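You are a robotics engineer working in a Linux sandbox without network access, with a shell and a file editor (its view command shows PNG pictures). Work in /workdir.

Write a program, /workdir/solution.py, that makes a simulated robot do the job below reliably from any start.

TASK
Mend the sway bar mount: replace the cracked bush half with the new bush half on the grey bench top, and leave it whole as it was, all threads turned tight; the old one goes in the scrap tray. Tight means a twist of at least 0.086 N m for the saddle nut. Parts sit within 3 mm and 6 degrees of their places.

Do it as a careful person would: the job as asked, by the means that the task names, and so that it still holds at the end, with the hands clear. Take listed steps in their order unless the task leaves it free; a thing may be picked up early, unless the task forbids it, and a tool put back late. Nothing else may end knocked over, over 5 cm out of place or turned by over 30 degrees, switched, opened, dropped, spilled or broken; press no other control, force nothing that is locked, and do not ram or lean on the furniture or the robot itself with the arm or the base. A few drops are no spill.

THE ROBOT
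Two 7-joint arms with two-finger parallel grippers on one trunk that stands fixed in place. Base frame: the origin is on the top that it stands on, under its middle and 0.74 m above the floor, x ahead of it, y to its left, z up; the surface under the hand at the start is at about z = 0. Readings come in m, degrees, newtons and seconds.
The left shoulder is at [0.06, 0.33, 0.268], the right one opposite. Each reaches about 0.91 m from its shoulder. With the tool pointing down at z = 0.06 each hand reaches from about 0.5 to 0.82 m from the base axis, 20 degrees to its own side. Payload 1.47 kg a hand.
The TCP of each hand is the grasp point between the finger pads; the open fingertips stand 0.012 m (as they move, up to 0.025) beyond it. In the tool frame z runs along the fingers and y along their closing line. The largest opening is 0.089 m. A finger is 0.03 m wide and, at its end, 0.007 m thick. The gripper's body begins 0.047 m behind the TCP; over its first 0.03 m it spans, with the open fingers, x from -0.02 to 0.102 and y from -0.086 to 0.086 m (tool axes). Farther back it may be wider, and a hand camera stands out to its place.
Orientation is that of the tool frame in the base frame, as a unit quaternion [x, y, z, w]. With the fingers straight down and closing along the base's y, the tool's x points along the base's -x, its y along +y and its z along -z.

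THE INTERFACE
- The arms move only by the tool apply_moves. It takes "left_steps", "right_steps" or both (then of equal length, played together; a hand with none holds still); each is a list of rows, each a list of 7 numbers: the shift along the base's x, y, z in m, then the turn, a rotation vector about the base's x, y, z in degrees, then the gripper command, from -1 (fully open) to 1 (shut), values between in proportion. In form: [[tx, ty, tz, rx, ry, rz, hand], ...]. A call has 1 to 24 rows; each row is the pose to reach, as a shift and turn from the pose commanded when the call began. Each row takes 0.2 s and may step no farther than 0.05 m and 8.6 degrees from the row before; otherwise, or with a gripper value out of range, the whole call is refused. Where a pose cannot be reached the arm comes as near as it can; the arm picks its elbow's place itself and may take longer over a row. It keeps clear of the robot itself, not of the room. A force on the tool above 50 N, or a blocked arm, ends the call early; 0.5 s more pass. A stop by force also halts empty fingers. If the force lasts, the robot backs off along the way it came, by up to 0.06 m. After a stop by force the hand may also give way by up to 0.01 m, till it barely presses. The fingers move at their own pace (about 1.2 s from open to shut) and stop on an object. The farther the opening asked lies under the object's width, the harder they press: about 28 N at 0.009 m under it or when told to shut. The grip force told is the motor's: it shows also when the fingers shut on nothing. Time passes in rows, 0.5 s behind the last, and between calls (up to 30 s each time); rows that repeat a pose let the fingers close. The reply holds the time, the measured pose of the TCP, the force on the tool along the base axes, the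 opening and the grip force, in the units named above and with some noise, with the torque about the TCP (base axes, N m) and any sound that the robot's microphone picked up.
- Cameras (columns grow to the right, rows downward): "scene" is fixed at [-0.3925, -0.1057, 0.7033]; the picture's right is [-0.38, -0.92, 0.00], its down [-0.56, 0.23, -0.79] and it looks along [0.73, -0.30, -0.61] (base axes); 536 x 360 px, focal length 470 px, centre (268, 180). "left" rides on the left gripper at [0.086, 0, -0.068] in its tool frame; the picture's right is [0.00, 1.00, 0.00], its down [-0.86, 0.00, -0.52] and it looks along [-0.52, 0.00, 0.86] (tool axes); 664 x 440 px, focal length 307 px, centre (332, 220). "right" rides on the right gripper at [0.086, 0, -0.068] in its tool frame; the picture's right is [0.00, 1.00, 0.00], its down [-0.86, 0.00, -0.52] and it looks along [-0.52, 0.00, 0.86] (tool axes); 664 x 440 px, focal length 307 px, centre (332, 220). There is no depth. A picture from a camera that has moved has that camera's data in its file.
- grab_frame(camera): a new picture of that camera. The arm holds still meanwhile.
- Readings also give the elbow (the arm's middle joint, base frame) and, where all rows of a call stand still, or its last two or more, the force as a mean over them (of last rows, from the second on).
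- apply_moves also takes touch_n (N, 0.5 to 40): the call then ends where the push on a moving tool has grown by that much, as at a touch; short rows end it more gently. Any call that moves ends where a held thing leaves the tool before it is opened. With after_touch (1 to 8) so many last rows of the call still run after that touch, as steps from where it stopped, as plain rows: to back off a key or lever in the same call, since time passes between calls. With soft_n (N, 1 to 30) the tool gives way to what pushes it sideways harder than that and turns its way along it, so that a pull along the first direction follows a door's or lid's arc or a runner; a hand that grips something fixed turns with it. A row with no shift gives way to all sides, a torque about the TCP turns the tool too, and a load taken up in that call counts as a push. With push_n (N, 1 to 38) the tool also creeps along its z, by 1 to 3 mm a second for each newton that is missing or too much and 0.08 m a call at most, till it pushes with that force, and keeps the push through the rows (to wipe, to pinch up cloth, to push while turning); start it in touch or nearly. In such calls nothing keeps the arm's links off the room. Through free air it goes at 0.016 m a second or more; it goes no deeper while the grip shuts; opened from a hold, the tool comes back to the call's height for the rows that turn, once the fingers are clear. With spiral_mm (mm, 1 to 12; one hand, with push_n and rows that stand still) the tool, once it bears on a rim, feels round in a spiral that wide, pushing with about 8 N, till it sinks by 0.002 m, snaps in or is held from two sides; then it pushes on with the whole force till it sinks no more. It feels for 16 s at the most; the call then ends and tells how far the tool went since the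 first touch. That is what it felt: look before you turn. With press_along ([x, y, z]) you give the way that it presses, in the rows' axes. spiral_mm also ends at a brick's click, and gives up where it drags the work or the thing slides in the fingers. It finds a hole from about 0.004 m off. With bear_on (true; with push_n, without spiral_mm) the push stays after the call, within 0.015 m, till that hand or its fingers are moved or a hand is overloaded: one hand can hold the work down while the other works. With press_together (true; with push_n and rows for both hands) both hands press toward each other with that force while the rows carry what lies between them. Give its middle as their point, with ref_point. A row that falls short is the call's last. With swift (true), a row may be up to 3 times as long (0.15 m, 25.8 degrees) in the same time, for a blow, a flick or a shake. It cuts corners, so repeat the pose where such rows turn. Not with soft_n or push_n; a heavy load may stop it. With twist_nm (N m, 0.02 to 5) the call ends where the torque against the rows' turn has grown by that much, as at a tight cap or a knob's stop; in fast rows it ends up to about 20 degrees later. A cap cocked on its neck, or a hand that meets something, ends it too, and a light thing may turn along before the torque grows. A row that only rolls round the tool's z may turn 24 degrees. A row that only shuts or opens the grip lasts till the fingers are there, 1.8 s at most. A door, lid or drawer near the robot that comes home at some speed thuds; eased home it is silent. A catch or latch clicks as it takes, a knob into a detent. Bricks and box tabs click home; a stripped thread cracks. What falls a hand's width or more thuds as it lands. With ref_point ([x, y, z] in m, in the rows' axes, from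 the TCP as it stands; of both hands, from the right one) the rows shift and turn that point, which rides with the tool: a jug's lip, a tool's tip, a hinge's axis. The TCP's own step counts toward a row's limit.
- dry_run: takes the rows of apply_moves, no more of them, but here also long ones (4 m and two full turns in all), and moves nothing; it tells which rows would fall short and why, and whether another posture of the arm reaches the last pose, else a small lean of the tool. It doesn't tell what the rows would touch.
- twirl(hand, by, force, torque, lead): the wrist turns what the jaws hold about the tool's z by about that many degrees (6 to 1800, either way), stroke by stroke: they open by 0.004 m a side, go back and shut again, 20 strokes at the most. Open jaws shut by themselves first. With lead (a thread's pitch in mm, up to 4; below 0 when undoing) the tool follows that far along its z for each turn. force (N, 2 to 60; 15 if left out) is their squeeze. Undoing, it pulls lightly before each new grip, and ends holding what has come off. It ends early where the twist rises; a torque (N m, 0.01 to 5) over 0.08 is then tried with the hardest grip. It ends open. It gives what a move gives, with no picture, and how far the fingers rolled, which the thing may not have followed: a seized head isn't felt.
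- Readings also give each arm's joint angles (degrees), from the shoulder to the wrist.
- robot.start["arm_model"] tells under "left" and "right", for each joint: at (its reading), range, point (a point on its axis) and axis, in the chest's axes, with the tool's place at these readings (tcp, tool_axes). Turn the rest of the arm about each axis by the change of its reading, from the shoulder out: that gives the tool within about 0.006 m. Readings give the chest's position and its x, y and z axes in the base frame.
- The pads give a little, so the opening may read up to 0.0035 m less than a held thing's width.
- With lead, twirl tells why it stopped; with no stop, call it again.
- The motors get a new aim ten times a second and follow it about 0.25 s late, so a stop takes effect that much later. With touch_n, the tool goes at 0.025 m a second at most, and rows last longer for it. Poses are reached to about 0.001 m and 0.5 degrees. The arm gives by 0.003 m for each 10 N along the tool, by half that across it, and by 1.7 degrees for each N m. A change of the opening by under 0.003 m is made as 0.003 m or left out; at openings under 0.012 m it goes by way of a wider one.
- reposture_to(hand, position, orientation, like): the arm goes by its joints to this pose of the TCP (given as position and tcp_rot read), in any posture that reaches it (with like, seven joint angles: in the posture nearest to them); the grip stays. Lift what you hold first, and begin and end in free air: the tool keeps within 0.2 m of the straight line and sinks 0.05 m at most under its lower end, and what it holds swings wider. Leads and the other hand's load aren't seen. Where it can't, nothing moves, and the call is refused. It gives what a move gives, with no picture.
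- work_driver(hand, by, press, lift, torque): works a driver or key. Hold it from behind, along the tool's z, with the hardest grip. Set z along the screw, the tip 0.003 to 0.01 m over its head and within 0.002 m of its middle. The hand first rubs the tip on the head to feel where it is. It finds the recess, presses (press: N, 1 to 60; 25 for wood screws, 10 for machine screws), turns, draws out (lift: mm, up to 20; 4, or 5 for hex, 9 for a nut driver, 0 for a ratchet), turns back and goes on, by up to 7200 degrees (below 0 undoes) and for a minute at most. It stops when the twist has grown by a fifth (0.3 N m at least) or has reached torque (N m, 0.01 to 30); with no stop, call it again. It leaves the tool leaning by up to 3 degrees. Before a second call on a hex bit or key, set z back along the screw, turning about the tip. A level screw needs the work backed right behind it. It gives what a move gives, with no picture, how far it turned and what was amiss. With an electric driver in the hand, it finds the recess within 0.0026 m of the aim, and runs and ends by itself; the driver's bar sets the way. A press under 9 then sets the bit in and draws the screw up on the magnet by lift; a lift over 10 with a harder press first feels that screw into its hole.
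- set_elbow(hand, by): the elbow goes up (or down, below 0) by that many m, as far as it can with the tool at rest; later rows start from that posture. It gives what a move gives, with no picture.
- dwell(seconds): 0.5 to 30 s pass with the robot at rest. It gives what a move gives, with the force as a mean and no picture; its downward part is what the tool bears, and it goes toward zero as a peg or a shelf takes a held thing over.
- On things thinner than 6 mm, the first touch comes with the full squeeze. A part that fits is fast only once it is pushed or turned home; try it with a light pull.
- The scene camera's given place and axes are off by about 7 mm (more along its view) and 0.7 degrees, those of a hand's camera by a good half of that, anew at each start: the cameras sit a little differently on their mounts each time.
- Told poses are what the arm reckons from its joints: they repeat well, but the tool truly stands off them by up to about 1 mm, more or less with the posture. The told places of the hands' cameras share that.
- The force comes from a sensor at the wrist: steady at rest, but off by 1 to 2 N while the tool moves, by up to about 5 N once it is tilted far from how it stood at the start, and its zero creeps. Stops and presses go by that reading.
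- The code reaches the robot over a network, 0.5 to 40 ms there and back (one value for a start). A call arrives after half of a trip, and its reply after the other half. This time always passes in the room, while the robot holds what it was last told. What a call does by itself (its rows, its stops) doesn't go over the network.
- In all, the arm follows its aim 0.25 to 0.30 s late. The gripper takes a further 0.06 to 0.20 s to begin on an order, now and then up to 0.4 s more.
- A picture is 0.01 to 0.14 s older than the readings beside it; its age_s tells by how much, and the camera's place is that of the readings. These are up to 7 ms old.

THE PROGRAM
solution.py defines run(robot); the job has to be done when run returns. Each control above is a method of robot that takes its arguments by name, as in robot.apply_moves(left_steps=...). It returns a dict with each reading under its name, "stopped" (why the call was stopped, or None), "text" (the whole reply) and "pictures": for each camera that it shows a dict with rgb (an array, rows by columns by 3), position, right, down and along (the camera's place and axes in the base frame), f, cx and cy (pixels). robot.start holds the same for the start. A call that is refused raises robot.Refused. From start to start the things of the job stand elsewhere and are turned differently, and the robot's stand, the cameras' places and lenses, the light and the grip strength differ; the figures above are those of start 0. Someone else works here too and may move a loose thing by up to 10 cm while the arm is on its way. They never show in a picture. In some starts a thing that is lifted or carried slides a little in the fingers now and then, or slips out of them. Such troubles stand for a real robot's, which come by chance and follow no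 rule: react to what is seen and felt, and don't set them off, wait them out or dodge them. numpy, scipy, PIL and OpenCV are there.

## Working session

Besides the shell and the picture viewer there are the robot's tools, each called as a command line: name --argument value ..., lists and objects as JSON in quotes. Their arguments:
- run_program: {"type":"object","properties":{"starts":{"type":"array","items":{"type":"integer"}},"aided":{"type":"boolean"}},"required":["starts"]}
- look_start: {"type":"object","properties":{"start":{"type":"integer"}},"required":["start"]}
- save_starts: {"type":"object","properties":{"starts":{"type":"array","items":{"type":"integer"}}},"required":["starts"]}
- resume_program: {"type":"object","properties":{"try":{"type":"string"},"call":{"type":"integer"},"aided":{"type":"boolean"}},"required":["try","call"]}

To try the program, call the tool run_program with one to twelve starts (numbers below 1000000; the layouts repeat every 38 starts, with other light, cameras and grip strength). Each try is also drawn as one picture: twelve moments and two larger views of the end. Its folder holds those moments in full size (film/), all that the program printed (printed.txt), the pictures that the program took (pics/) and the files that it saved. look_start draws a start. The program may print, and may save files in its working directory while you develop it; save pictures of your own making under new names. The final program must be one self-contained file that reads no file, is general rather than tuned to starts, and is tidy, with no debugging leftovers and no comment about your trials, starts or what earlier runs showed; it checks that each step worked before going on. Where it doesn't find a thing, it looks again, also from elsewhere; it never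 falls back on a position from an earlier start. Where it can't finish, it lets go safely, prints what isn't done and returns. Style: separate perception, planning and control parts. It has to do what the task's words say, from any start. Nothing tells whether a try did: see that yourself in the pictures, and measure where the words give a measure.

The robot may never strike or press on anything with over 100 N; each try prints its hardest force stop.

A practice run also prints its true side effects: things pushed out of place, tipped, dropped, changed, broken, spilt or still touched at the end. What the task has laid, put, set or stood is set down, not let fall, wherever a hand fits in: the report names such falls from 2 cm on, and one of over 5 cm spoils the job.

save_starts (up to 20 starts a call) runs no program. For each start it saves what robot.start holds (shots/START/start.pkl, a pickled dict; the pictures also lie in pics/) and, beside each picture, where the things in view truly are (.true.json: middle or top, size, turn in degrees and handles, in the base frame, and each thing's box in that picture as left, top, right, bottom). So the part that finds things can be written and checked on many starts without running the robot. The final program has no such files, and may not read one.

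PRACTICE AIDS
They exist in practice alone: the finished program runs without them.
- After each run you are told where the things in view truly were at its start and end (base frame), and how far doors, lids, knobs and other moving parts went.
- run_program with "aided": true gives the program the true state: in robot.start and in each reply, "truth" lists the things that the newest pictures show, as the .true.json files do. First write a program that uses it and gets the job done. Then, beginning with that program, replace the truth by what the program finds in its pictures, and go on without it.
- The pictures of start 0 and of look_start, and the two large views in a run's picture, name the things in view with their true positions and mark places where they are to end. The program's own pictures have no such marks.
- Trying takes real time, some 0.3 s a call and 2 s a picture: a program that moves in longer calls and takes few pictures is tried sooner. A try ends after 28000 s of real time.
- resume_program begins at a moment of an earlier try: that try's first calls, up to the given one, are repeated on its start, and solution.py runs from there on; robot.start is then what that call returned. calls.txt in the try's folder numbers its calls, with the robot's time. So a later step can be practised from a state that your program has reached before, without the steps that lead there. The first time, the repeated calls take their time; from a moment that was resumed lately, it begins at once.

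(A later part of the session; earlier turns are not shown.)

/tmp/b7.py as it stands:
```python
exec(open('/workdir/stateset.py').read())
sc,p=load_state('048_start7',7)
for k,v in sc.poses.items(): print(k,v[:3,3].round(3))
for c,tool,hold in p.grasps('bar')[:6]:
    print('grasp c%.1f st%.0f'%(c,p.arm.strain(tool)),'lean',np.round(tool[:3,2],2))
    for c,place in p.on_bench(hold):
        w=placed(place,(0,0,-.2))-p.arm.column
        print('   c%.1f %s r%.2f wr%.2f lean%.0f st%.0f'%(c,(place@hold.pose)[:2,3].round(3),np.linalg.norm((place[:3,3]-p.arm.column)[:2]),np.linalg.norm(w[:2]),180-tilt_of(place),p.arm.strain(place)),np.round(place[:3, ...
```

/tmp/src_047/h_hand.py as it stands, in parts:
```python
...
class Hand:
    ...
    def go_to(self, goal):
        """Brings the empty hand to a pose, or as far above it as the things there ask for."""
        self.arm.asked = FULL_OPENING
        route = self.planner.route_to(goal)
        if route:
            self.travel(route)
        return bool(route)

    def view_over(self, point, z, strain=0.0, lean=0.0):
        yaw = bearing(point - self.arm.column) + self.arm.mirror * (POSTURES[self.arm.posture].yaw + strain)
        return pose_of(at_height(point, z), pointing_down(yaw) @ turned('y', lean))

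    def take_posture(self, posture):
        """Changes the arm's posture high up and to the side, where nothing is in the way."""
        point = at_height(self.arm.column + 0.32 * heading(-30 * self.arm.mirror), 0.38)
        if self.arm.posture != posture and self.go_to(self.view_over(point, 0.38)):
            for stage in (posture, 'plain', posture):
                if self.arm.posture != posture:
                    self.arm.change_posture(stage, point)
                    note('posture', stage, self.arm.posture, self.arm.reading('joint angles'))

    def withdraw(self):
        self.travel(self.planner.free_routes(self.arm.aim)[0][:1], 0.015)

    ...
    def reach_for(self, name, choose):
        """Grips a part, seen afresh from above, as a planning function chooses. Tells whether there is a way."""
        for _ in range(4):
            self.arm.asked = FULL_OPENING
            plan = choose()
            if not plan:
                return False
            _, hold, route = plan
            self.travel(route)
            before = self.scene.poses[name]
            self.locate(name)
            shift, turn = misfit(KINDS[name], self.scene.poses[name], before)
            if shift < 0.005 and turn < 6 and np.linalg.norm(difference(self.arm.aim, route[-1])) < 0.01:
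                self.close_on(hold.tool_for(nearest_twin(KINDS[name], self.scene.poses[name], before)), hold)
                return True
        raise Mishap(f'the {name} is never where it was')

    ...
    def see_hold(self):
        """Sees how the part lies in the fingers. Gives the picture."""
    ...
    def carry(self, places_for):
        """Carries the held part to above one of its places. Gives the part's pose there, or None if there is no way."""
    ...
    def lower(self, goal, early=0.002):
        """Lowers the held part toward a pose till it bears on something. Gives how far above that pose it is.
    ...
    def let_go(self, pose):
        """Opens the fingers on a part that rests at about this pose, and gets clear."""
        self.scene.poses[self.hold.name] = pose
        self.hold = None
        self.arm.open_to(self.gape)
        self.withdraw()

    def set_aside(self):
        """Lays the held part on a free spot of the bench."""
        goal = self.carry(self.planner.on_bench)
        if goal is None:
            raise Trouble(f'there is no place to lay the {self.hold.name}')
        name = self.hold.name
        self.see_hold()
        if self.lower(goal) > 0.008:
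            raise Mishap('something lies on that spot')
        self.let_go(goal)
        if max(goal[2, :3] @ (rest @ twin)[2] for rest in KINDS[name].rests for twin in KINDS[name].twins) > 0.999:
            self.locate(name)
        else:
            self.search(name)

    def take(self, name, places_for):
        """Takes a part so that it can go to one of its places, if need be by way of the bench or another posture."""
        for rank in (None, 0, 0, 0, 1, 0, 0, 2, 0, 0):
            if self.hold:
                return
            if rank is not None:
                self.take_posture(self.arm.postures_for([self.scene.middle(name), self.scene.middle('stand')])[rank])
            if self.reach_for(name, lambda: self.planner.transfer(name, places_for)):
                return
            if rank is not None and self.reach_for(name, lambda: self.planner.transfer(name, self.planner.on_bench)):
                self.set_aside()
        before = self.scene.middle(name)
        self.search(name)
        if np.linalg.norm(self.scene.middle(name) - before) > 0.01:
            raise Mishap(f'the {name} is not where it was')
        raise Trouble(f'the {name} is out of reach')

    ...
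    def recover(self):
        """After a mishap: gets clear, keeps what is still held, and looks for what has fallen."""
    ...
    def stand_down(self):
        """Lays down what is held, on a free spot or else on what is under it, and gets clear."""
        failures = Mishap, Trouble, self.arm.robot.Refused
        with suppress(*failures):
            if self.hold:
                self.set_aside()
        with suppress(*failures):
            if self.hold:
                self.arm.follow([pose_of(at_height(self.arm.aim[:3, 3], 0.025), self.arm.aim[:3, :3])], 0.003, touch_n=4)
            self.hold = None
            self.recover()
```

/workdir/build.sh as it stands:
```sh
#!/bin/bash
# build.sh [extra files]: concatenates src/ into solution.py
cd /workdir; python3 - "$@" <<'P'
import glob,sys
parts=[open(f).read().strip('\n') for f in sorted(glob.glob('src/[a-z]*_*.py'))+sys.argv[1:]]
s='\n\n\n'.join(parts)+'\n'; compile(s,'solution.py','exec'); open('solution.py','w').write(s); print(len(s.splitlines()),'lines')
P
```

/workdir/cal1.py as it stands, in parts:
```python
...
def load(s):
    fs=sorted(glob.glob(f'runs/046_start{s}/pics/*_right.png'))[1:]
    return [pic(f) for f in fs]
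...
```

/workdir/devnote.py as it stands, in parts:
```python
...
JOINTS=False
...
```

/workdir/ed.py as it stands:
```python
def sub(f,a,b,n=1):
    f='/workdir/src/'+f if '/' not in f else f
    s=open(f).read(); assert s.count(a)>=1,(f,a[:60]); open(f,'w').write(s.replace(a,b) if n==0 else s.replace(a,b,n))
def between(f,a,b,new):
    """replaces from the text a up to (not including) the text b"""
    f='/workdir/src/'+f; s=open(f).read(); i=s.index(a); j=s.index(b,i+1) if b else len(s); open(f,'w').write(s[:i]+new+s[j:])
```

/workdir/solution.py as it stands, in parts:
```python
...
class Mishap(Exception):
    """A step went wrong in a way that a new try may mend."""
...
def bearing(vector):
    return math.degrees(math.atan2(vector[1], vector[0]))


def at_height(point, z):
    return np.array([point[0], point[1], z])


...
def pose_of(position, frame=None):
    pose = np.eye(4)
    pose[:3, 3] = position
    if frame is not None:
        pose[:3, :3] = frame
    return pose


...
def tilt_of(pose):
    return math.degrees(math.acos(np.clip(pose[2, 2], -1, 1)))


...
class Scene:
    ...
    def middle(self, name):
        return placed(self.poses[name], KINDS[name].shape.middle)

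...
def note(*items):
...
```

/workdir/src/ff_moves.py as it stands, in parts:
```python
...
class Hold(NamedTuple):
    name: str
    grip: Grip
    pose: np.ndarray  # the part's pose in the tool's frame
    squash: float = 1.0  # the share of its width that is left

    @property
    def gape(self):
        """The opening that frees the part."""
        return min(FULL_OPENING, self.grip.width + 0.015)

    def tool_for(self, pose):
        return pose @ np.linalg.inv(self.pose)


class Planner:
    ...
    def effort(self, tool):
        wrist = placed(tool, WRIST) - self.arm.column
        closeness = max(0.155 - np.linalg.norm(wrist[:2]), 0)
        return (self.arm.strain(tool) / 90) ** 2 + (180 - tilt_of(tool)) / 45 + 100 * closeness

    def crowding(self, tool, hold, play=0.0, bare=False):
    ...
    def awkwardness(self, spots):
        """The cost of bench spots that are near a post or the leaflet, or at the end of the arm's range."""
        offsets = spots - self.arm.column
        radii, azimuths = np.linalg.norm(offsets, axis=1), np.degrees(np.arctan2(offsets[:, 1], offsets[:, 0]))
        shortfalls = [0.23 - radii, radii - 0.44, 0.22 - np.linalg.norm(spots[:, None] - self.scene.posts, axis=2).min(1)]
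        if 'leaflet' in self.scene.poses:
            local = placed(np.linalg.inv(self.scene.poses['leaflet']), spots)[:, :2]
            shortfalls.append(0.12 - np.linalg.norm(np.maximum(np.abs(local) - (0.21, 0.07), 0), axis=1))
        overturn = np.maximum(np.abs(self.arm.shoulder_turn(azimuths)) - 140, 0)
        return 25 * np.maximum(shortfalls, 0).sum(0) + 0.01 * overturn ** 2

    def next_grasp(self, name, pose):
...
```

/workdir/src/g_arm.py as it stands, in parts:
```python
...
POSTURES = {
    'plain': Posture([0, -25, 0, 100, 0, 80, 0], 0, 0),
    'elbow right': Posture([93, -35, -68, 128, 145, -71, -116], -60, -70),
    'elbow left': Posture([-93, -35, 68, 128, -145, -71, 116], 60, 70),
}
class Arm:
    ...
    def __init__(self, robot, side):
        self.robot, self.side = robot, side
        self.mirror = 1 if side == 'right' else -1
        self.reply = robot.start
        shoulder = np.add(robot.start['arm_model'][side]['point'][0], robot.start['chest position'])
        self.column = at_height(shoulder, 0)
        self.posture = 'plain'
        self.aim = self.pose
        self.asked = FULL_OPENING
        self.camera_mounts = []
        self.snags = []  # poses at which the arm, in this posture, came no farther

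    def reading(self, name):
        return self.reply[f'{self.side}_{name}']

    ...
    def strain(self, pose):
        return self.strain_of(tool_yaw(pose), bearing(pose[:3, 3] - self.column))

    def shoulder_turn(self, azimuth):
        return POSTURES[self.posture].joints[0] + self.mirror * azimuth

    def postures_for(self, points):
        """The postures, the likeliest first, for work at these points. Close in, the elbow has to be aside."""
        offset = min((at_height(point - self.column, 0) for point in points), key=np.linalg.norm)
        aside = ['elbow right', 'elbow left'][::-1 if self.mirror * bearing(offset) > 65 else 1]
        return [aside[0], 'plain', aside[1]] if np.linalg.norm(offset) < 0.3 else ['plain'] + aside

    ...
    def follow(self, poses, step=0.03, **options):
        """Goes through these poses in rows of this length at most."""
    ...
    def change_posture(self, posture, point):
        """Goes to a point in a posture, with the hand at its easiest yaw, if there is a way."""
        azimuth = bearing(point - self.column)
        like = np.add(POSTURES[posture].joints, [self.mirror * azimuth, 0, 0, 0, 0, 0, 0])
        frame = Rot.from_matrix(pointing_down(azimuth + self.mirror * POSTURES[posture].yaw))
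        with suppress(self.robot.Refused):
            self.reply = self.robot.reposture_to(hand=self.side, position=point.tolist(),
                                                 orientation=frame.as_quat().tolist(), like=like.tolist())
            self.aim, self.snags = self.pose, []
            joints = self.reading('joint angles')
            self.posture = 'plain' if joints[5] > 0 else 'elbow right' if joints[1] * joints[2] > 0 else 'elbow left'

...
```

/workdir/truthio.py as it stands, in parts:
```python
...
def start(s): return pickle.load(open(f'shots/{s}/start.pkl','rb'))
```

```bash
cd /workdir && python3 -c "
import pickle
s=pickle.load(open('shots/3/start.pkl','rb')); print(s['arm_model']['right']['range'])" && python3 - <<'E'
from ed import *
between('g_arm.py','    def shoulder_turn(','    def postures_for','''    def overturn(self, azimuth):
        """How far the shoulder has to turn beyond its easy range for a wrist at this azimuth."""
        return np.maximum(np.abs(POSTURES[self.posture].joints[0] + self.mirror * azimuth) - 140, 0)

''')
sub('g_arm.py','''    @property
    def wound(self):''','''    @property
    def is_cramped(self):
        """Whether a rolling joint is at its end."""
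        return bool(np.abs(self.reading('joint angles')[::2]).max() > 170)

    @property
    def wound(self):''')
sub('g_arm.py','''            self.aim, self.snags = self.pose, []
''','''            self.aim = self.pose
''')
sub('g_arm.py','# poses at which the arm, in this posture, came no farther','# poses at which the hand came no farther')
sub('ff_moves.py','''        return (self.arm.strain(tool) / 90) ** 2 + (180 - tilt_of(tool)) / 45 + 100 * closeness
''','''        strains = self.arm.strain(tool) / 90, self.arm.overturn(bearing(wrist)) / 10
        return np.hypot(*strains) ** 2 + (180 - tilt_of(tool)) / 45 + 100 * closeness
''')
sub('ff_moves.py','''        overturn = np.maximum(np.abs(self.arm.shoulder_turn(azimuths)) - 140, 0)
        return 25 * np.maximum(shortfalls, 0).sum(0) + 0.01 * overturn ** 2
''','''        return 25 * np.maximum(shortfalls, 0).sum(0) + (self.arm.overturn(azimuths) / 10) ** 2
''')
between('h_hand.py','''        if self.arm.posture != posture and self.go_to''','    def withdraw','''        if (self.arm.posture != posture or self.arm.is_cramped) and self.go_to(self.view_over(point, 0.38)):
            for stage in (posture, 'plain', posture):
                self.arm.change_posture(stage, point)
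                note('posture', stage, self.arm.posture, self.arm.reading('joint angles'))
                if self.arm.posture == posture:
                    return

''')
sub('h_hand.py','''            if not plan:
                return False
            _, hold, route = plan''','''            if not plan:
                self.arm.snags.clear()
                return False
            _, hold, route = plan''')
between('h_hand.py','    def set_aside(self):','''        self.let_go(goal)
        if max(goal''','''    def set_down_here(self):
        """Lets go of the held part on what is under it."""
        self.arm.follow([pose_of(at_height(self.arm.aim[:3, 3], 0.02), self.arm.aim[:3, :3])], 0.003, touch_n=4)
        self.missing = self.hold.name
        self.let_go(self.arm.pose @ self.hold.pose)

    def set_aside(self):
        """Lays the held part on a free spot of the bench."""
        name, goal = self.hold.name, self.carry(self.planner.on_bench)
        if goal is None:
            self.arm.snags.append(self.arm.aim)
            self.set_down_here()
            raise Mishap(f'there is no way to a free spot for the {name}')
        self.see_hold()
        if self.lower(goal) > 0.008:
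            self.arm.snags.append(self.arm.aim)
            raise Mishap('something lies on that spot')
''')
sub('h_hand.py','''            if rank is not None:
                self.take_posture(self.arm.postures_for([self.scene.middle(name), self.scene.middle('stand')])[rank])
''','''            postures = self.arm.postures_for([self.scene.middle(name), self.scene.middle('stand')])
            self.take_posture(self.arm.posture if rank is None else postures[rank])
''')
between('h_hand.py','''        failures = Mishap, Trouble''',None,'''        for move in (self.set_aside, self.set_down_here):
            with suppress(Mishap, Trouble, self.arm.robot.Refused):
                if self.hold:
                    move()
        with suppress(Mishap, self.arm.robot.Refused):
            self.hold = self.missing = None
            self.recover()
''')
E
grep -n "shoulder_turn" src/*.py; python3 /tmp/b7.py | grep grasp; python3 resume.py 049_start23 5 12; echo "JOINTS=True" >> solution.py
```

```text
[[-175.0, 175.0], [-116.0, 118.0], [-175.0, 175.0], [-3.0, 181.0], [-175.0, 175.0], [-95.0, 178.0], [-175.0, 175.0]]
grasp c0.7 st-5 lean [-0.35  0.36 -0.87]
grasp c4.4 st175 lean [-0.35  0.36 -0.87]
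grasp c4.8 st-18 lean [ 0.35 -0.36 -0.87]
grasp c5.0 st-11 lean [-0. -0. -1.]
grasp c8.0 st162 lean [ 0.35 -0.36 -0.87]
grasp c8.4 st178 lean [-0.54  0.54 -0.64]
2254 lines
049_start23 call 99
```

resume_program --try "049_start23" --call 99

```text
start 23: the program ran to its end; ended at 472 s after 151 calls; force stops 0; side effects: none; picture: runs/052_start23/film.png
truly, at the start (base frame, m): bush half middle [0.301, -0.395, 0.014], turned 82.0 degrees; bar stub middle [0.212, -0.255, 0.048], turned -45.0 degrees; bush half middle [0.212, -0.255, 0.063], turned -45.0 degrees; saddle clamp middle [0.212, -0.255, 0.066], turned -45.0 degrees; saddle nut middle [0.165, -0.208, 0.061], turned -45.0 degrees; saddle nut middle [0.259, -0.301, 0.061], turned -45.0 degrees; cracked bush half middle [0.212, -0.255, 0.034], turned -45.0 degrees; tray top [0.454, -0.482, 0.004], turned 49.0 degrees; leaflet middle [0.377, -0.083, 0.133], turned -29.0 degrees; scrap tray middle [0.454, -0.482, 0.015], turned 49.0 degrees
truly, at the end (base frame, m): bush half middle [0.212, -0.254, 0.032], turned 135.0 degrees; bar stub middle [0.212, -0.254, 0.047], turned -45.0 degrees; bush half middle [0.211, -0.255, 0.061], turned -45.0 degrees; saddle clamp middle [0.241, -0.464, 0.017], turned 140.0 degrees; saddle nut middle [0.375, -0.314, 0.007], turned -120.0 degrees; saddle nut middle [0.379, -0.378, 0.007], turned -129.0 degrees; cracked bush half middle [0.454, -0.485, 0.018], turned -80.0 degrees; tray top [0.454, -0.482, 0.004], turned 49.0 degrees; leaflet middle [0.377, -0.083, 0.133], turned -29.0 degrees; scrap tray middle [0.454, -0.482, 0.015], turned 49.0 degrees
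The mount is mended.
```

```bash
cd /workdir && awk '/^STEP take the bar/,0' runs/052_start23/log.txt | grep -E "^(J|STEP|grip|no|!!|MISH)" | cut -c1-130 | awk '!/^J/ || NR%2==0' | head -70
```

```text
STEP take the bar off 310.9 7
J right [0.2261, -0.2668, 0.1038] 30 -6 [100.7, -45.0, -89.2, 144.9, 156.9, -54.8, -100.2]
J right [0.2276, -0.2678, 0.0804] 34 -5 [106.0, -50.6, -97.9, 142.8, 153.3, -54.7, -101.0]
grip bar 0.0608 27.5 [0.2, -1.6, 2.2] -4.8671 [0.4, -0.1, 0.9]
J right [0.2482, -0.5047, 0.1013] 31 -26 [43.9, -50.2, -93.7, 135.4, 154.7, -50.6, -82.2]
J right [0.4, -0.6, 0.1] 30 -38 [72.4, -57.1, -110.8, 106.9, 151.2, -49.2, -71.4]
J right [0.4, -0.6, 0.1] 31 -38 [72.6, -58.1, -111.4, 107.2, 150.1, -48.4, -71.3]
STEP lay the cracked half in the tray 335.5 8
J right [0.2132, -0.2531, 0.0839] 0 -12 [85.1, -22.1, -45.6, 159.7, 154.4, -38.7, -72.9]
J right [0.2133, -0.2534, 0.0466] 0 -11 [92.3, -12.7, -56.2, 160.4, 157.6, -28.3, -78.7]
grip cracked half 0.0435 28.1 [-0.48, 0.03, 0.34] -11.1017 [0.5256, -0.4219, 0.2055]
J right [0.3504, -0.4441, 0.0654] 0 -2 [99.7, -31.9, -105.7, 133.9, 135.2, -46.2, -70.4]
J right [0.4546, -0.4842, 0.0667] 1 1 [115.6, -49.0, -114.9, 107.5, 127.3, -60.0, -76.4]
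J right [0.4549, -0.4841, 0.0301] 0 1 [118.1, -51.4, -119.0, 108.4, 124.1, -56.2, -74.2]
STEP fit the new half 366.4 9
J right [0.3006, -0.3935, 0.0732] 0 67 [88.9, -45.0, -82.4, 150.1, 121.8, -55.8, -120.6]
J right [0.3016, -0.3935, 0.0431] 0 68 [93.4, -44.0, -89.6, 151.6, 116.6, -50.7, -117.3]
grip new half 0.0416 25.8 [-0.4, 0.2, 2.7] 67.3614 [0.2, -0.1, 1.6]
J right [0.301, -0.3934, 0.0539] 0 68 [91.5, -44.5, -86.8, 151.1, 118.5, -52.6, -118.8]
J right [0.2122, -0.2543, 0.1175] 1 79 [107.9, -46.9, -55.1, 160.8, 136.8, -59.6, -136.2]
J right [0.2118, -0.2538, 0.0746] 1 79 [111.7, -40.5, -63.2, 164.1, 131.2, -49.5, -133.3]
J right [0.2118, -0.2545, 0.1037] 1 79 [108.5, -45.1, -57.2, 162.1, 135.1, -56.4, -135.0]
J right [0.2124, -0.2533, 0.1197] 0 -10 [82.1, -28.6, -40.4, 157.5, 155.2, -47.6, -74.2]
STEP fit the bar 394.6 10
J right [0.3279, -0.5782, 0.0867] 27 -34 [63.5, -57.0, -99.3, 118.4, 142.1, -52.4, -62.3]
J right [0.4, -0.6, 0.1] 31 -37 [68.7, -64.3, -101.6, 107.9, 141.1, -54.4, -63.4]
J right [0.4, -0.6, 0.1] 31 -37 [69.7, -65.2, -104.6, 108.0, 140.4, -51.9, -64.5]
grip bar 0.0611 27.9 [-1.2, -1.1, 3.3] -37.022 [-0.6, -1.2, 1.2]
J right [0.4, -0.6, 0.1] 31 -37 [69.2, -64.3, -103.2, 108.3, 141.0, -52.7, -63.9]
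J right [0.2271, -0.2674, 0.1266] 29 -5 [99.1, -56.3, -79.6, 145.6, 149.8, -62.7, -86.5]
J right [0.2284, -0.2697, 0.0886] 29 -5 [102.3, -57.3, -87.3, 146.8, 144.2, -58.4, -86.3]
J right [0.2285, -0.2689, 0.0842] 30 -5 [102.9, -57.6, -88.4, 146.8, 143.5, -57.8, -86.1]
J right [0.2148, -0.2548, 0.1203] 1 -4 [95.8, -36.4, -48.2, 159.0, 145.4, -52.6, -65.0]
J right [0.2126, -0.2548, 0.103] 0 -11 [94.5, -32.5, -49.4, 160.2, 146.1, -47.5, -61.0]
J right [0.2125, -0.2546, 0.0859] 0 -10 [96.2, -29.8, -52.8, 161.3, 145.0, -43.0, -61.6]
grip bar 0.0608 27.9 [-0.6, 0.1, 2.7] -11.213 [0.9, -0.8, 1.8]
J right [0.2119, -0.2524, 0.0873] 5 -11 [95.9, -25.6, -45.5, 162.1, 145.0, -42.5, -54.8]
J right [0.213, -0.2537, 0.1199] 0 -11 [95.2, -35.7, -47.8, 158.8, 146.4, -52.1, -59.6]
STEP fit the upper half 445.3 11
J right [0.4545, -0.3292, 0.0736] 0 11 [130.2, -49.0, -107.5, 115.2, 124.7, -61.0, -81.6]
J right [0.455, -0.3284, 0.029] 0 11 [134.0, -50.6, -113.8, 117.2, 120.3, -55.3, -77.8]
grip upper half 0.0416 24.2 [0.0, 0.7, 1.5] 10.2074 [1.0, -0.2, 1.7]
J right [0.4541, -0.3284, 0.0397] 0 11 [132.9, -50.0, -112.2, 117.2, 121.3, -56.4, -78.3]
J right [0.2136, -0.2525, 0.1121] 0 79 [115.5, -56.4, -58.1, 163.5, 128.9, -65.9, -125.4]
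J right [0.2139, -0.2526, 0.0904] 0 79 [116.5, -54.0, -62.4, 165.3, 125.2, -61.5, -123.8]
J right [0.2131, -0.2528, 0.1199] 0 65 [112.3, -52.6, -56.0, 161.7, 133.0, -64.0, -116.1]
STEP fit the clamp 472.4 12
STEP tighten the first nut 472.4 13
STEP tighten the second nut 472.4 14
STEP check the mount 472.4 15
```

```bash
cd /workdir && ./build.sh devnote.py && cp -r src /tmp/src_052
```

```text
2239 lines
```

run_program --starts '[10,12,15,20,27,29,32,35]'

```text
start 10: the program ran to its end; ended at 770 s after 396 calls; force stops 0; side effects: none; picture: runs/053_start10/film.png
truly, at the start (base frame, m): bush half middle [0.256, -0.373, 0.014], turned -52.0 degrees; bar stub middle [0.177, -0.219, 0.048], turned -45.0 degrees; bush half middle [0.177, -0.219, 0.063], turned -45.0 degrees; saddle clamp middle [0.177, -0.219, 0.066], turned -45.0 degrees; saddle nut middle [0.13, -0.173, 0.061], turned -45.0 degrees; saddle nut middle [0.223, -0.266, 0.061], turned -45.0 degrees; cracked bush half middle [0.177, -0.219, 0.034], turned -45.0 degrees; tray top [0.427, -0.452, 0.004], turned -23.0 degrees; leaflet middle [0.288, 0.0, 0.133], turned -57.0 degrees; scrap tray middle [0.427, -0.452, 0.015], turned -23.0 degrees
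truly, at the end (base frame, m): bush half middle [0.177, -0.219, 0.034], turned 135.0 degrees; bar stub middle [0.177, -0.219, 0.047], turned -45.0 degrees; bush half middle [0.177, -0.219, 0.061], turned -45.0 degrees; saddle clamp middle [0.177, -0.218, 0.066], turned -45.0 degrees; saddle nut middle [0.13, -0.173, 0.061], turned -8.0 degrees; saddle nut middle [0.223, -0.266, 0.061], turned -79.0 degrees; cracked bush half middle [0.423, -0.451, 0.018], turned -80.0 degrees; tray top [0.427, -0.452, 0.004], turned -22.0 degrees; leaflet middle [0.288, 0.0, 0.133], turned -57.0 degrees; scrap tray middle [0.427, -0.452, 0.015], turned -22.0 degrees
The mount is mended.

start 12: the program ran to its end; ended at 801 s after 492 calls; force stops 0; side effects: none; picture: runs/053_start12/film.png
truly, at the start (base frame, m): bush half middle [0.015, -0.206, 0.014], turned 133.0 degrees; bar stub middle [0.17, 0.07, 0.048], turned -90.0 degrees; bush half middle [0.17, 0.07, 0.063], turned -90.0 degrees; saddle clamp middle [0.17, 0.07, 0.066], turned -90.0 degrees; saddle nut middle [0.17, 0.136, 0.061], turned -90.0 degrees; saddle nut middle [0.17, 0.004, 0.061], turned -90.0 degrees; tray top [0.185, -0.115, 0.004], turned -174.0 degrees; leaflet middle [0.502, 0.159, 0.133], turned -89.0 degrees; scrap tray middle [0.185, -0.115, 0.015], turned -174.0 degrees
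truly, at the end (base frame, m): bush half middle [0.17, 0.07, 0.034], turned 90.0 degrees; bar stub middle [0.17, 0.07, 0.047], turned -90.0 degrees; bush half middle [0.17, 0.07, 0.062], turned 90.0 degrees; saddle clamp middle [0.171, 0.069, 0.066], turned 90.0 degrees; saddle nut middle [0.17, 0.136, 0.061], turned -4.0 degrees; saddle nut middle [0.17, 0.004, 0.061], turned -4.0 degrees; cracked bush half middle [0.185, -0.115, 0.018], turned -120.0 degrees; tray top [0.185, -0.114, 0.004], turned -174.0 degrees; scrap tray middle [0.185, -0.114, 0.015], turned -174.0 degrees; leaflet middle [0.502, 0.159, 0.133], turned -89.0 degrees
The mount is mended.

start 15: the program ran to its end; ended at 772 s after 383 calls; force stops 0; side effects: none; picture: runs/053_start15/film.png
truly, at the start (base frame, m): bush half middle [0.193, -0.396, 0.014], turned 58.0 degrees; bar stub middle [0.212, -0.255, 0.048], turned -45.0 degrees; bush half middle [0.212, -0.255, 0.063], turned -45.0 degrees; saddle clamp middle [0.212, -0.255, 0.066], turned -45.0 degrees; saddle nut middle [0.165, -0.208, 0.061], turned -45.0 degrees; saddle nut middle [0.259, -0.301, 0.061], turned -45.0 degrees; cracked bush half middle [0.212, -0.255, 0.034], turned -45.0 degrees; tray top [0.376, -0.437, 0.004], turned -61.0 degrees; leaflet middle [0.344, -0.101, 0.133], turned -51.0 degrees; scrap tray middle [0.376, -0.437, 0.015], turned -61.0 degrees
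truly, at the end (base frame, m): bush half middle [0.211, -0.255, 0.033], turned 135.0 degrees; bar stub middle [0.212, -0.254, 0.047], turned -45.0 degrees; bush half middle [0.212, -0.255, 0.061], turned -45.0 degrees; saddle clamp middle [0.212, -0.255, 0.066], turned -45.0 degrees; saddle nut middle [0.165, -0.208, 0.061], turned 45.0 degrees; saddle nut middle [0.259, -0.301, 0.061], turned -94.0 degrees; cracked bush half middle [0.375, -0.436, 0.018], turned -80.0 degrees; tray top [0.376, -0.437, 0.004], turned -61.0 degrees; leaflet middle [0.344, -0.101, 0.133], turned -51.0 degrees; scrap tray middle [0.376, -0.437, 0.015], turned -61.0 degrees
The mount is mended.

start 20: the program ran to its end; ended at 804 s after 481 calls; force stops 0; side effects: none; picture: runs/053_start20/film.png
truly, at the start (base frame, m): bush half middle [0.018, -0.182, 0.014], turned -31.0 degrees; bar stub middle [0.17, -0.03, 0.048], turned -90.0 degrees; bush half middle [0.17, -0.03, 0.063], turned -90.0 degrees; saddle clamp middle [0.17, -0.03, 0.066], turned -90.0 degrees; saddle nut middle [0.17, 0.036, 0.061], turned -90.0 degrees; saddle nut middle [0.17, -0.096, 0.061], turned -90.0 degrees; tray top [0.256, -0.291, 0.004], turned -95.0 degrees; leaflet middle [0.492, -0.118, 0.133], turned -95.0 degrees; scrap tray middle [0.256, -0.291, 0.015], turned -95.0 degrees
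truly, at the end (base frame, m): bush half middle [0.171, -0.03, 0.034], turned -90.0 degrees; bar stub middle [0.171, -0.03, 0.047], turned -90.0 degrees; bush half middle [0.171, -0.03, 0.061], turned 90.0 degrees; saddle clamp middle [0.171, -0.03, 0.066], turned -90.0 degrees; saddle nut middle [0.17, 0.036, 0.061], turned -64.0 degrees; saddle nut middle [0.17, -0.096, 0.061], turned 176.0 degrees; cracked bush half middle [0.258, -0.287, 0.018], turned -160.0 degrees; tray top [0.256, -0.291, 0.004], turned -95.0 degrees; scrap tray middle [0.256, -0.291, 0.015], turned -95.0 degrees; leaflet middle [0.492, -0.118, 0.133], turned -95.0 degrees
MISHAP a move ended as blocked
The mount is mended.

start 27: the program ran to its end; ended at 616 s after 407 calls; force stops 0; side effects: none; picture: runs/053_start27/film.png
truly, at the start (base frame, m): bush half middle [0.109, -0.007, 0.014], turned -107.0 degrees; bar stub middle [0.17, 0.17, 0.048], turned -90.0 degrees; bush half middle [0.17, 0.17, 0.063], turned -90.0 degrees; saddle clamp middle [0.17, 0.17, 0.066], turned -90.0 degrees; saddle nut middle [0.17, 0.236, 0.061], turned -90.0 degrees; saddle nut middle [0.17, 0.104, 0.061], turned -90.0 degrees; tray top [0.236, -0.177, 0.004], turned -73.0 degrees; leaflet middle [0.464, 0.248, 0.133], turned -79.0 degrees; scrap tray middle [0.236, -0.177, 0.015], turned -73.0 degrees
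truly, at the end (base frame, m): 
MISHAP the first nut left the fingers
MISHAP the new half does not sit right
MISHAP the new half is stuck
MISHAP the new half is stuck
MISHAP the new half is stuck
MISHAP the new half is stuck
MISHAP the new half is stuck
MISHAP the new half is stuck
MISHAP the new half is stuck
MISHAP the new half is stuck
MISHAP the new half is stuck
Stopped: the new half is stuck. Not done: fit the new half; fit the bar; fit the upper half; fit the clamp; tighten the first nut; tighten the second nut; check the mount.

start 29: the program ran to its end; ended at 780 s after 396 calls; force stops 0; side effects: none; picture: runs/053_start29/film.png
truly, at the start (base frame, m): bush half middle [0.197, -0.389, 0.014], turned -95.0 degrees; bar stub middle [0.212, -0.255, 0.048], turned -45.0 degrees; bush half middle [0.212, -0.255, 0.063], turned -45.0 degrees; saddle clamp middle [0.212, -0.255, 0.066], turned -45.0 degrees; saddle nut middle [0.165, -0.208, 0.061], turned -45.0 degrees; saddle nut middle [0.259, -0.301, 0.061], turned -45.0 degrees; cracked bush half middle [0.212, -0.255, 0.034], turned -45.0 degrees; tray top [0.337, -0.482, 0.004], turned 76.0 degrees; leaflet middle [0.361, -0.033, 0.133], turned -54.0 degrees; scrap tray middle [0.337, -0.482, 0.015], turned 76.0 degrees
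truly, at the end (base frame, m): bush half middle [0.212, -0.255, 0.033], turned 135.0 degrees; bar stub middle [0.213, -0.254, 0.047], turned -45.0 degrees; bush half middle [0.213, -0.254, 0.062], turned -45.0 degrees; saddle clamp middle [0.213, -0.254, 0.066], turned -45.0 degrees; saddle nut middle [0.165, -0.208, 0.061], turned 106.0 degrees; saddle nut middle [0.259, -0.301, 0.061], turned -75.0 degrees; cracked bush half middle [0.337, -0.482, 0.018], turned -80.0 degrees; tray top [0.337, -0.482, 0.004], turned 76.0 degrees; leaflet middle [0.361, -0.033, 0.133], turned -54.0 degrees; scrap tray middle [0.337, -0.482, 0.015], turned 76.0 degrees
The mount is mended.

start 32: the program ran to its end; ended at 762 s after 395 calls; force stops 0; side effects: none; picture: runs/053_start32/film.png
truly, at the start (base frame, m): bush half middle [0.288, -0.456, 0.014], turned -8.0 degrees; bar stub middle [0.177, -0.219, 0.048], turned -45.0 degrees; bush half middle [0.177, -0.219, 0.063], turned -45.0 degrees; saddle clamp middle [0.177, -0.219, 0.066], turned -45.0 degrees; saddle nut middle [0.13, -0.173, 0.061], turned -45.0 degrees; saddle nut middle [0.223, -0.266, 0.061], turned -45.0 degrees; cracked bush half middle [0.177, -0.219, 0.034], turned -45.0 degrees; tray top [0.505, -0.367, 0.004], turned -45.0 degrees; leaflet middle [0.347, -0.001, 0.133], turned -59.0 degrees; scrap tray middle [0.505, -0.367, 0.015], turned -45.0 degrees
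truly, at the end (base frame, m): bush half middle [0.177, -0.219, 0.034], turned 135.0 degrees; bar stub middle [0.177, -0.219, 0.047], turned -45.0 degrees; bush half middle [0.177, -0.219, 0.062], turned -45.0 degrees; saddle clamp middle [0.177, -0.22, 0.066], turned -45.0 degrees; saddle nut middle [0.13, -0.173, 0.061], turned 104.0 degrees; saddle nut middle [0.223, -0.266, 0.061], turned -20.0 degrees; cracked bush half middle [0.507, -0.366, 0.018], turned -60.0 degrees; tray top [0.505, -0.367, 0.004], turned -45.0 degrees; leaflet middle [0.347, -0.001, 0.133], turned -59.0 degrees; scrap tray middle [0.505, -0.367, 0.015], turned -45.0 degrees
The mount is mended.

start 35: the program ran to its end; ended at 1114 s after 1000 calls; force stops 0; side effects: none; picture: runs/053_start35/film.png
truly, at the start (base frame, m): bush half middle [0.008, -0.116, 0.014], turned 118.0 degrees; bar stub middle [0.17, 0.17, 0.048], turned -90.0 degrees; bush half middle [0.17, 0.17, 0.063], turned -90.0 degrees; saddle clamp middle [0.17, 0.17, 0.066], turned -90.0 degrees; tray top [0.213, -0.09, 0.004], turned -81.0 degrees; leaflet middle [0.474, 0.25, 0.133], turned -82.0 degrees; scrap tray middle [0.213, -0.09, 0.015], turned -81.0 degrees
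truly, at the end (base frame, m): bush half middle [0.169, 0.17, 0.032], turned -90.0 degrees; bar stub middle [0.17, 0.17, 0.047], turned -90.0 degrees; bush half middle [0.169, 0.17, 0.061], turned -90.0 degrees; saddle clamp middle [0.17, 0.169, 0.066], turned -90.0 degrees; saddle nut middle [0.17, 0.236, 0.061], turned -62.0 degrees; saddle nut middle [0.305, 0.015, 0.007], turned 176.0 degrees; cracked bush half middle [0.192, -0.353, 0.018], turned -180.0 degrees; tray top [0.21, -0.363, 0.004], turned -82.0 degrees; scrap tray middle [0.21, -0.363, 0.015], turned -82.0 degrees
MISHAP something lies on that spot
MISHAP the upper half left the fingers
MISHAP the tray has moved
MISHAP the tray has moved
MISHAP the tray has moved
MISHAP the tray has moved
MISHAP the new half has slid in the fingers
MISHAP there is no way to a free spot for the upper half
MISHAP there is no way to a free spot for the upper half
MISHAP there is no way to a free spot for the upper half
MISHAP a move ended as blocked
MISHAP the first nut is out of reach
MISHAP the first nut is out of reach
MISHAP the first nut is out of reach
MISHAP the first nut is out of reach
MISHAP the first nut is out of reach
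MISHAP the first nut is out of reach
MISHAP the first nut is out of reach
MISHAP the first nut is out of reach
MISHAP the first nut is out of reach
Stopped: the first nut is out of reach. Not done: tighten the first nut; tighten the second nut; check the mount.
```

```bash
cd /workdir && awk '/^STEP fit the new/,0' runs/053_start27/log.txt | grep -v "pic t" | cut -c1-200 | head -40; grep -E "posture|idle|mount at|^view" runs/053_start27/log.txt | cut -c1-200
```

```text
STEP fit the new half 419.8 9
no: [0.1098, -0.007, 0.0416] 82 right hand would fall short: row 7 (row 7: the arm would meet the robot's body; short by 0.019 m and 0.0 degrees; no clear posture reaches the last pose from here; it d
no: [0.1098, -0.007, 0.0416] 82 right hand would fall short: row 5, 6, 7, 9 (row 5: joint 1, 2 at its end (1 is at the shoulder); short by 0.013 m and 7.0 degrees; no clear posture reaches the last po
no: [0.1098, -0.007, 0.0416] 82 right hand would fall short: row 9 (row 9: the arm would meet the robot's body; short by 0.019 m and 0.0 degrees; no clear posture reaches the last pose from here; it d
no: [0.1098, -0.007, 0.0416] 82 right hand would fall short: row 10 (row 10: the arm would meet the robot's body; short by 0.019 m and 0.0 degrees; no clear posture reaches the last pose from here; it
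no: [0.1098, -0.007, 0.0416] 82 right hand would fall short: row 1, 2, 3, 4, 5, 6, 7, 9 (row 1: the arm would meet the robot's body; short by 0.016 m and 4.0 degrees; no clear posture reaches the last
no: [0.1708, 0.1695, 0.0617] -78 right hand would fall short: row 10 (row 10: the arm would meet the robot's body; short by 0.004 m and 0.0 degrees; another posture of the arm reaches the last pose)
no: [0.1708, 0.1695, 0.0617] 102 right hand would fall short: row 13 (row 13: the arm would meet the robot's body; short by 0.005 m and 5.0 degrees; another posture of the arm reaches the last pose)
no: [0.1098, -0.007, 0.0416] 82 right hand would fall short: row 7 (row 7: the arm would meet the robot's body; short by 0.019 m and 0.0 degrees; no clear posture reaches the last pose from here; it d
no: [0.1098, -0.007, 0.0416] 82 right hand would fall short: row 5, 6, 7, 9 (row 5: joint 1, 2 at its end (1 is at the shoulder); short by 0.013 m and 7.0 degrees; no clear posture reaches the last po
no: [0.1098, -0.007, 0.0416] 82 right hand would fall short: row 9 (row 9: the arm would meet the robot's body; short by 0.019 m and 0.0 degrees; no clear posture reaches the last pose from here; it d
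no: [0.1098, -0.007, 0.0416] 82 right hand would fall short: row 10 (row 10: the arm would meet the robot's body; short by 0.019 m and 0.0 degrees; no clear posture reaches the last pose from here; it
no: [0.1098, -0.007, 0.0416] 82 right hand would fall short: row 1, 2, 3, 4, 5, 6, 7, 9 (row 1: the arm would meet the robot's body; short by 0.016 m and 4.0 degrees; no clear posture reaches the last
no: [0.1708, 0.1695, 0.0617] -78 right hand would fall short: row 10 (row 10: the arm would meet the robot's body; short by 0.004 m and 0.0 degrees; another posture of the arm reaches the last pose)
no: [0.1708, 0.1695, 0.0617] 102 right hand would fall short: row 13 (row 13: the arm would meet the robot's body; short by 0.005 m and 5.0 degrees; another posture of the arm reaches the last pose)
no: [0.1098, -0.007, 0.0416] 82 right hand would fall short: row 7 (row 7: the arm would meet the robot's body; short by 0.019 m and 0.0 degrees; no clear posture reaches the last pose from here; it d
no: [0.1098, -0.007, 0.0416] 82 right hand would fall short: row 5, 6, 7, 9 (row 5: joint 1, 2 at its end (1 is at the shoulder); short by 0.013 m and 7.0 degrees; no clear posture reaches the last po
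no: [0.1098, -0.007, 0.0416] 82 right hand would fall short: row 9 (row 9: the arm would meet the robot's body; short by 0.019 m and 0.0 degrees; no clear posture reaches the last pose from here; it d
no: [0.1098, -0.007, 0.0416] 82 right hand would fall short: row 10 (row 10: the arm would meet the robot's body; short by 0.019 m and 0.0 degrees; no clear posture reaches the last pose from here; it
no: [0.1098, -0.007, 0.0416] 82 right hand would fall short: row 1, 2, 3, 4, 5, 6, 7, 9 (row 1: the arm would meet the robot's body; short by 0.016 m and 4.0 degrees; no clear posture reaches the last
new half [ 0.109  -0.0069  0.0287] y73.2 t0.0 e0.86 c1.00 n186 s0.91
grip new half 0.0408 24.8 [-0.2, -0.2, 2.8] -98.1341 [0.3, -0.1, 1.9]
held new half [ 0.1695 -0.0531  0.0386] y159.4 t0.1 e0.83 c1.00 n123 s0.89 0.0408 [-0.2, 0.1, 0.0, -4.7, 2.6, 1.7]
down touch [0.2, -1.1, 0.2] [-0.7, -0.4, 0.6]
new half [ 0.1694 -0.0529  0.0286] y160.0 t0.0 e0.90 c1.00 n187 s0.93
posture elbow left elbow left [-133.3, -26.7, 73.3, 94.4, -154.5, -93.2, 89.8]
new half [ 0.1697 -0.0532  0.0285] y160.0 t0.0 e0.88 c1.00 n186 s0.92
grip new half 0.0408 24.4 [0.4, -0.1, 2.6] -58.3737 [0.7, 0.4, 2.1]
held new half [0.1703 0.1699 0.1027] y-90.0 t0.5 e0.83 c0.98 n123 s0.88 0.0408 [0.5, 0.1, -0.0, -0.9, 4.6, 1.1]
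slide -0.585
stand [ 0.1705  0.17   -0.    ] y-90.2 t0.1 e0.66 c0.98 n390 s0.77 [-0.3, 0.4, -0.1, -2.3, -3.1, -1.7]
down done [0.5704, 0.2344, 0.5419] [-0.2, 0.0, -0.8]
held new half [0.1709 0.1703 0.0595] y-90.1 t0.2 e0.85 c0.99 n123 s0.90 0.0408 [-0.1, -0.0, -0.0, -0.5, 4.8, 0.5]
slide -0.6431
stand [1.709e-01 1.702e-01 1.000e-04] y-90.0 t0.1 e0.60 c0.98 n327 s0.73 [0.5, 0.2, 0.1, -0.4, 0.1, 2.5]
in line [-0.1, 0.1, 10.8] [-0.3475, 0.059, -0.0773]
stand [ 0.1707  0.1699 -0.    ] y-90.0 t0.2 e0.69 c0.95 n684 s0.78 [-0.3, -0.3, -0.1, 2.8, -1.0, 0.3]
measured new half [0.1748 0.1702 0.0489] y-89.8 t0.7 e0.83 c1.00 n363 s0.89 [-0.5, 4.1, 0.2] [-0.7, 0.3, 0.2]
MISHAP the new half does not sit right
stand [0.1705 0.1703 0.0003] y-90.0 t0.2 e0.76 c0.90 n280 s0.81 [-0.2, 0.4, 0.3, 1.0, 4.0, 0.7]
view [0.1713 0.17   0.0018] y-89.9 t0.4 e0.80 c0.81 n1180 s0.80
view [ 0.1691  0.1722 -0.003 ] y-90.2 t0.6 e0.76 c0.91 n1074 s0.81
view [0.1583 0.1585 0.    ] y-89.9 t0.1 e0.00 c0.00 n0 s0.00
view [0.1706 0.1695 0.0016] y-89.8 t0.5 e0.80 c0.81 n1180 s0.80
view [ 0.1692  0.1727 -0.0023] y-90.2 t0.7 e0.75 c0.91 n1074 s0.80
view [0.1583 0.1584 0.    ] y-89.9 t0.1 e0.00 c0.00 n0 s0.00
idle [-136.6, -3.0, -21.8, 70.1, -0.9, 112.8, 158.1] [0.0219, 0.3392, 0.5632]
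view [0.1709 0.1712 0.001 ] y-89.9 t0.1 e0.83 c0.88 n948 s0.85
view [ 0.1716  0.17   -0.0002] y-90.1 t0.1 e0.78 c0.96 n1066 s0.84
view [ 0.1705  0.1694 -0.0003] y-89.9 t0.4 e0.82 c0.95 n884 s0.86
view [ 1.708e-01  1.704e-01 -1.000e-04] y-89.9 t0.5 e0.78 c0.93 n1058 s0.83
view [ 0.171   0.1694 -0.0002] y-90.1 t0.5 e0.81 c0.99 n866 s0.87
view [0.1708 0.1708 0.001 ] y-89.9 t0.1 e0.83 c0.88 n948 s0.85
view [ 0.1711  0.17   -0.    ] y-90.1 t0.1 e0.78 c0.96 n1066 s0.84
view [ 0.1705  0.1696 -0.0002] y-90.0 t0.3 e0.82 c0.95 n884 s0.86
view [ 0.1705  0.1703 -0.    ] y-90.0 t0.4 e0.78 c0.93 n1058 s0.83
view [ 0.1709  0.1695 -0.0002] y-90.1 t0.4 e0.81 c0.99 n866 s0.87
mount at [0.1707, 0.17, 0.0] -90.0161 [4.4, 0.5, -11.3, -3.1, 2.9, 2.1]
no: [0.1708, 0.236, 0.0826] 101 right hand would fall short: row 5, 6, 7, 8 (row 5: the arm would meet the other arm; short by 0.015 m and 6.0 degrees; another posture of the arm reaches the last pose
no: [0.1708, 0.236, 0.0826] -19 right hand would fall short: row 9 (row 9: the arm would meet the robot's body; short by 0.0 m and 37.0 degrees; no clear posture reaches the last pose from here; it do
no: [0.1708, 0.236, 0.0826] 161 right hand would fall short: row 1, 2, 3, 4, 5, 6 (row 1: the arm would meet the other arm; short by 0.02 m and 3.0 degrees; no clear posture reaches the last pose from
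no: [0.1708, 0.236, 0.0826] -79 right hand would fall short: row 4, 5, 6, 7, 8 (row 4: the arm would meet the other arm; short by 0.011 m and 22.0 degrees; another posture of the arm reaches the last 
no: [0.1708, 0.236, 0.0826] 41 right hand would fall short: row 5, 6, 7 (row 5: the arm would meet the other arm; short by 0.015 m and 6.0 degrees; no clear posture reaches the last pose from here; it
no: [0.1708, 0.236, 0.0826] 101 right hand would fall short: row 1, 2, 3, 4, 5 (row 1: the arm would meet the other arm; short by 0.02 m and 3.0 degrees; another posture of the arm reaches the last po
no: [0.1707, 0.2351, 0.1129] 76 right hand would fall short: row 2, 3, 4 (row 2: the arm would meet the other arm; short by 0.05 m and 37.0 degrees; no clear posture reaches the last pose from here; i
no: [0.1708, 0.2352, 0.1129] 16 right hand would fall short: row 1, 2 (row 1: the arm would meet the other arm; short by 0.049 m and 31.0 degrees; another posture of the arm reaches the last pose)
no: [0.1708, 0.2351, 0.1129] 136 right hand would fall short: row 1, 2, 3, 4 (row 1: the arm would meet the other arm; short by 0.019 m and 19.0 degrees; no clear posture reaches the last pose from he
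no: [0.1708, 0.2351, 0.1129] -44 right hand would fall short: row 1 (row 1: the arm would meet the other arm; short by 0.041 m and 1.0 degrees; no clear posture reaches the last pose from here; it doe
no: [0.1707, 0.2351, 0.1129] -104 right hand would fall short: row 2, 3, 4, 5, 6, 7, 8 (row 2: the arm would meet the other arm; short by 0.001 m and 3.0 degrees; another posture of the arm reaches th
no: [0.1708, 0.2352, 0.1129] -164 right hand would fall short: row 3, 4, 5, 6, 7 (row 3: the arm would meet the other arm; short by 0.011 m and 22.0 degrees; another posture of the arm reaches the las
no: [0.1707, 0.2351, 0.1129] 16 right hand would fall short: row 2, 3 (row 2: the arm would meet the other arm; short by 0.049 m and 16.0 degrees; another posture of the arm reaches the last pose)
no: [0.1708, 0.2351, 0.1129] 76 right hand would fall short: row 1, 2, 3 (row 1: the arm would meet the other arm; short by 0.019 m and 19.0 degrees; no clear posture reaches the last pose from here; 
no: [0.1708, 0.2352, 0.1129] -44 right hand would fall short: row 1 (row 1: the arm would meet the other arm; short by 0.041 m and 1.0 degrees; no clear posture reaches the last pose from here; it doe
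no: [0.1708, 0.2352, 0.1129] 136 right hand would fall short: row 3, 4, 5 (row 3: the arm would meet the other arm; short by 0.011 m and 22.0 degrees; no clear posture reaches the last pose from here;
no: [0.1706, 0.2359, 0.089] 17 right hand would fall short: row 4, 5, 6 (row 4: the arm would meet the robot's body; short by 0.014 m and 11.0 degrees; another posture of the arm reaches the last pose
no: [0.1705, 0.2358, 0.089] 77 right hand would fall short: row 4, 5, 6, 7 (row 4: the arm would meet the other arm; short by 0.0 m and 22.0 degrees; no clear posture reaches the last pose from here; 
no: [0.1706, 0.2358, 0.089] -43 right hand would fall short: row 4 (row 4: the arm would meet the robot's body; short by 0.0 m and 13.0 degrees; no clear posture reaches the last pose from here; it do
no: [0.1706, 0.2358, 0.089] 137 right hand would fall short: row 4, 5, 6, 7, 8 (row 4: the arm would meet the other arm; short by 0.0 m and 13.0 degrees; no clear posture reaches the last pose from he
no: [0.1098, -0.007, 0.0416] 82 right hand would fall short: row 7 (row 7: the arm would meet the robot's body; short by 0.019 m and 0.0 degrees; no clear posture reaches the last pose from here; it d
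no: [0.1098, -0.007, 0.0416] 82 right hand would fall short: row 5, 6, 7, 9 (row 5: joint 1, 2 at its end (1 is at the shoulder); short by 0.013 m and 7.0 degrees; no clear posture reaches the last po
no: [0.1098, -0.007, 0.0416] 82 right hand would fall short: row 9 (row 9: the arm would meet the robot's body; short by 0.019 m and 0.0 degrees; no clear posture reaches the last pose from here; it d
no: [0.1098, -0.007, 0.0416] 82 right hand would fall short: row 10 (row 10: the arm would meet the robot's body; short by 0.019 m and 0.0 degrees; no clear posture reaches the last pose from here; it
no: [0.1098, -0.007, 0.0416] 82 right hand would fall short: row 1, 2, 3, 4, 5, 6, 7, 9 (row 1: the arm would meet the robot's body; short by 0.016 m and 4.0 degrees; no clear posture reaches the last
no: [0.1708, 0.1695, 0.0617] -78 right hand would fall short: row 10 (row 10: the arm would meet the robot's body; short by 0.004 m and 0.0 degrees; another posture of the arm reaches the last pose)
no: [0.1708, 0.1695, 0.0617] 102 right hand would fall short: row 13 (row 13: the arm would meet the robot's body; short by 0.005 m and 5.0 degrees; another posture of the arm reaches the last pose)
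no: [0.1098, -0.007, 0.0416] 82 right hand would fall short: row 7 (row 7: the arm would meet the robot's body; short by 0.019 m and 0.0 degrees; no clear posture reaches the last pose from here; it d
no: [0.1098, -0.007, 0.0416] 82 right hand would fall short: row 5, 6, 7, 9 (row 5: joint 1, 2 at its end (1 is at the shoulder); short by 0.013 m and 7.0 degrees; no clear posture reaches the last po
no: [0.1098, -0.007, 0.0416] 82 right hand would fall short: row 9 (row 9: the arm would meet the robot's body; short by 0.019 m and 0.0 degrees; no clear posture reaches the last pose from here; it d
no: [0.1098, -0.007, 0.0416] 82 right hand would fall short: row 10 (row 10: the arm would meet the robot's body; short by 0.019 m and 0.0 degrees; no clear posture reaches the last pose from here; it
no: [0.1098, -0.007, 0.0416] 82 right hand would fall short: row 1, 2, 3, 4, 5, 6, 7, 9 (row 1: the arm would meet the robot's body; short by 0.016 m and 4.0 degrees; no clear posture reaches the last
no: [0.1708, 0.1695, 0.0617] -78 right hand would fall short: row 10 (row 10: the arm would meet the robot's body; short by 0.004 m and 0.0 degrees; another posture of the arm reaches the last pose)
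no: [0.1708, 0.1695, 0.0617] 102 right hand would fall short: row 13 (row 13: the arm would meet the robot's body; short by 0.005 m and 5.0 degrees; another posture of the arm reaches the last pose)
no: [0.1098, -0.007, 0.0416] 82 right hand would fall short: row 7 (row 7: the arm would meet the robot's body; short by 0.019 m and 0.0 degrees; no clear posture reaches the last pose from here; it d
no: [0.1098, -0.007, 0.0416] 82 right hand would fall short: row 5, 6, 7, 9 (row 5: joint 1, 2 at its end (1 is at the shoulder); short by 0.013 m and 7.0 degrees; no clear posture reaches the last po
no: [0.1098, -0.007, 0.0416] 82 right hand would fall short: row 9 (row 9: the arm would meet the robot's body; short by 0.019 m and 0.0 degrees; no clear posture reaches the last pose from here; it d
no: [0.1098, -0.007, 0.0416] 82 right hand would fall short: row 10 (row 10: the arm would meet the robot's body; short by 0.019 m and 0.0 degrees; no clear posture reaches the last pose from here; it
no: [0.1098, -0.007, 0.0416] 82 right hand would fall short: row 1, 2, 3, 4, 5, 6, 7, 9 (row 1: the arm would meet the robot's body; short by 0.016 m and 4.0 degrees; no clear posture reaches the last
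posture elbow left elbow left [-133.3, -26.7, 73.3, 94.4, -154.5, -93.2, 89.8]
```

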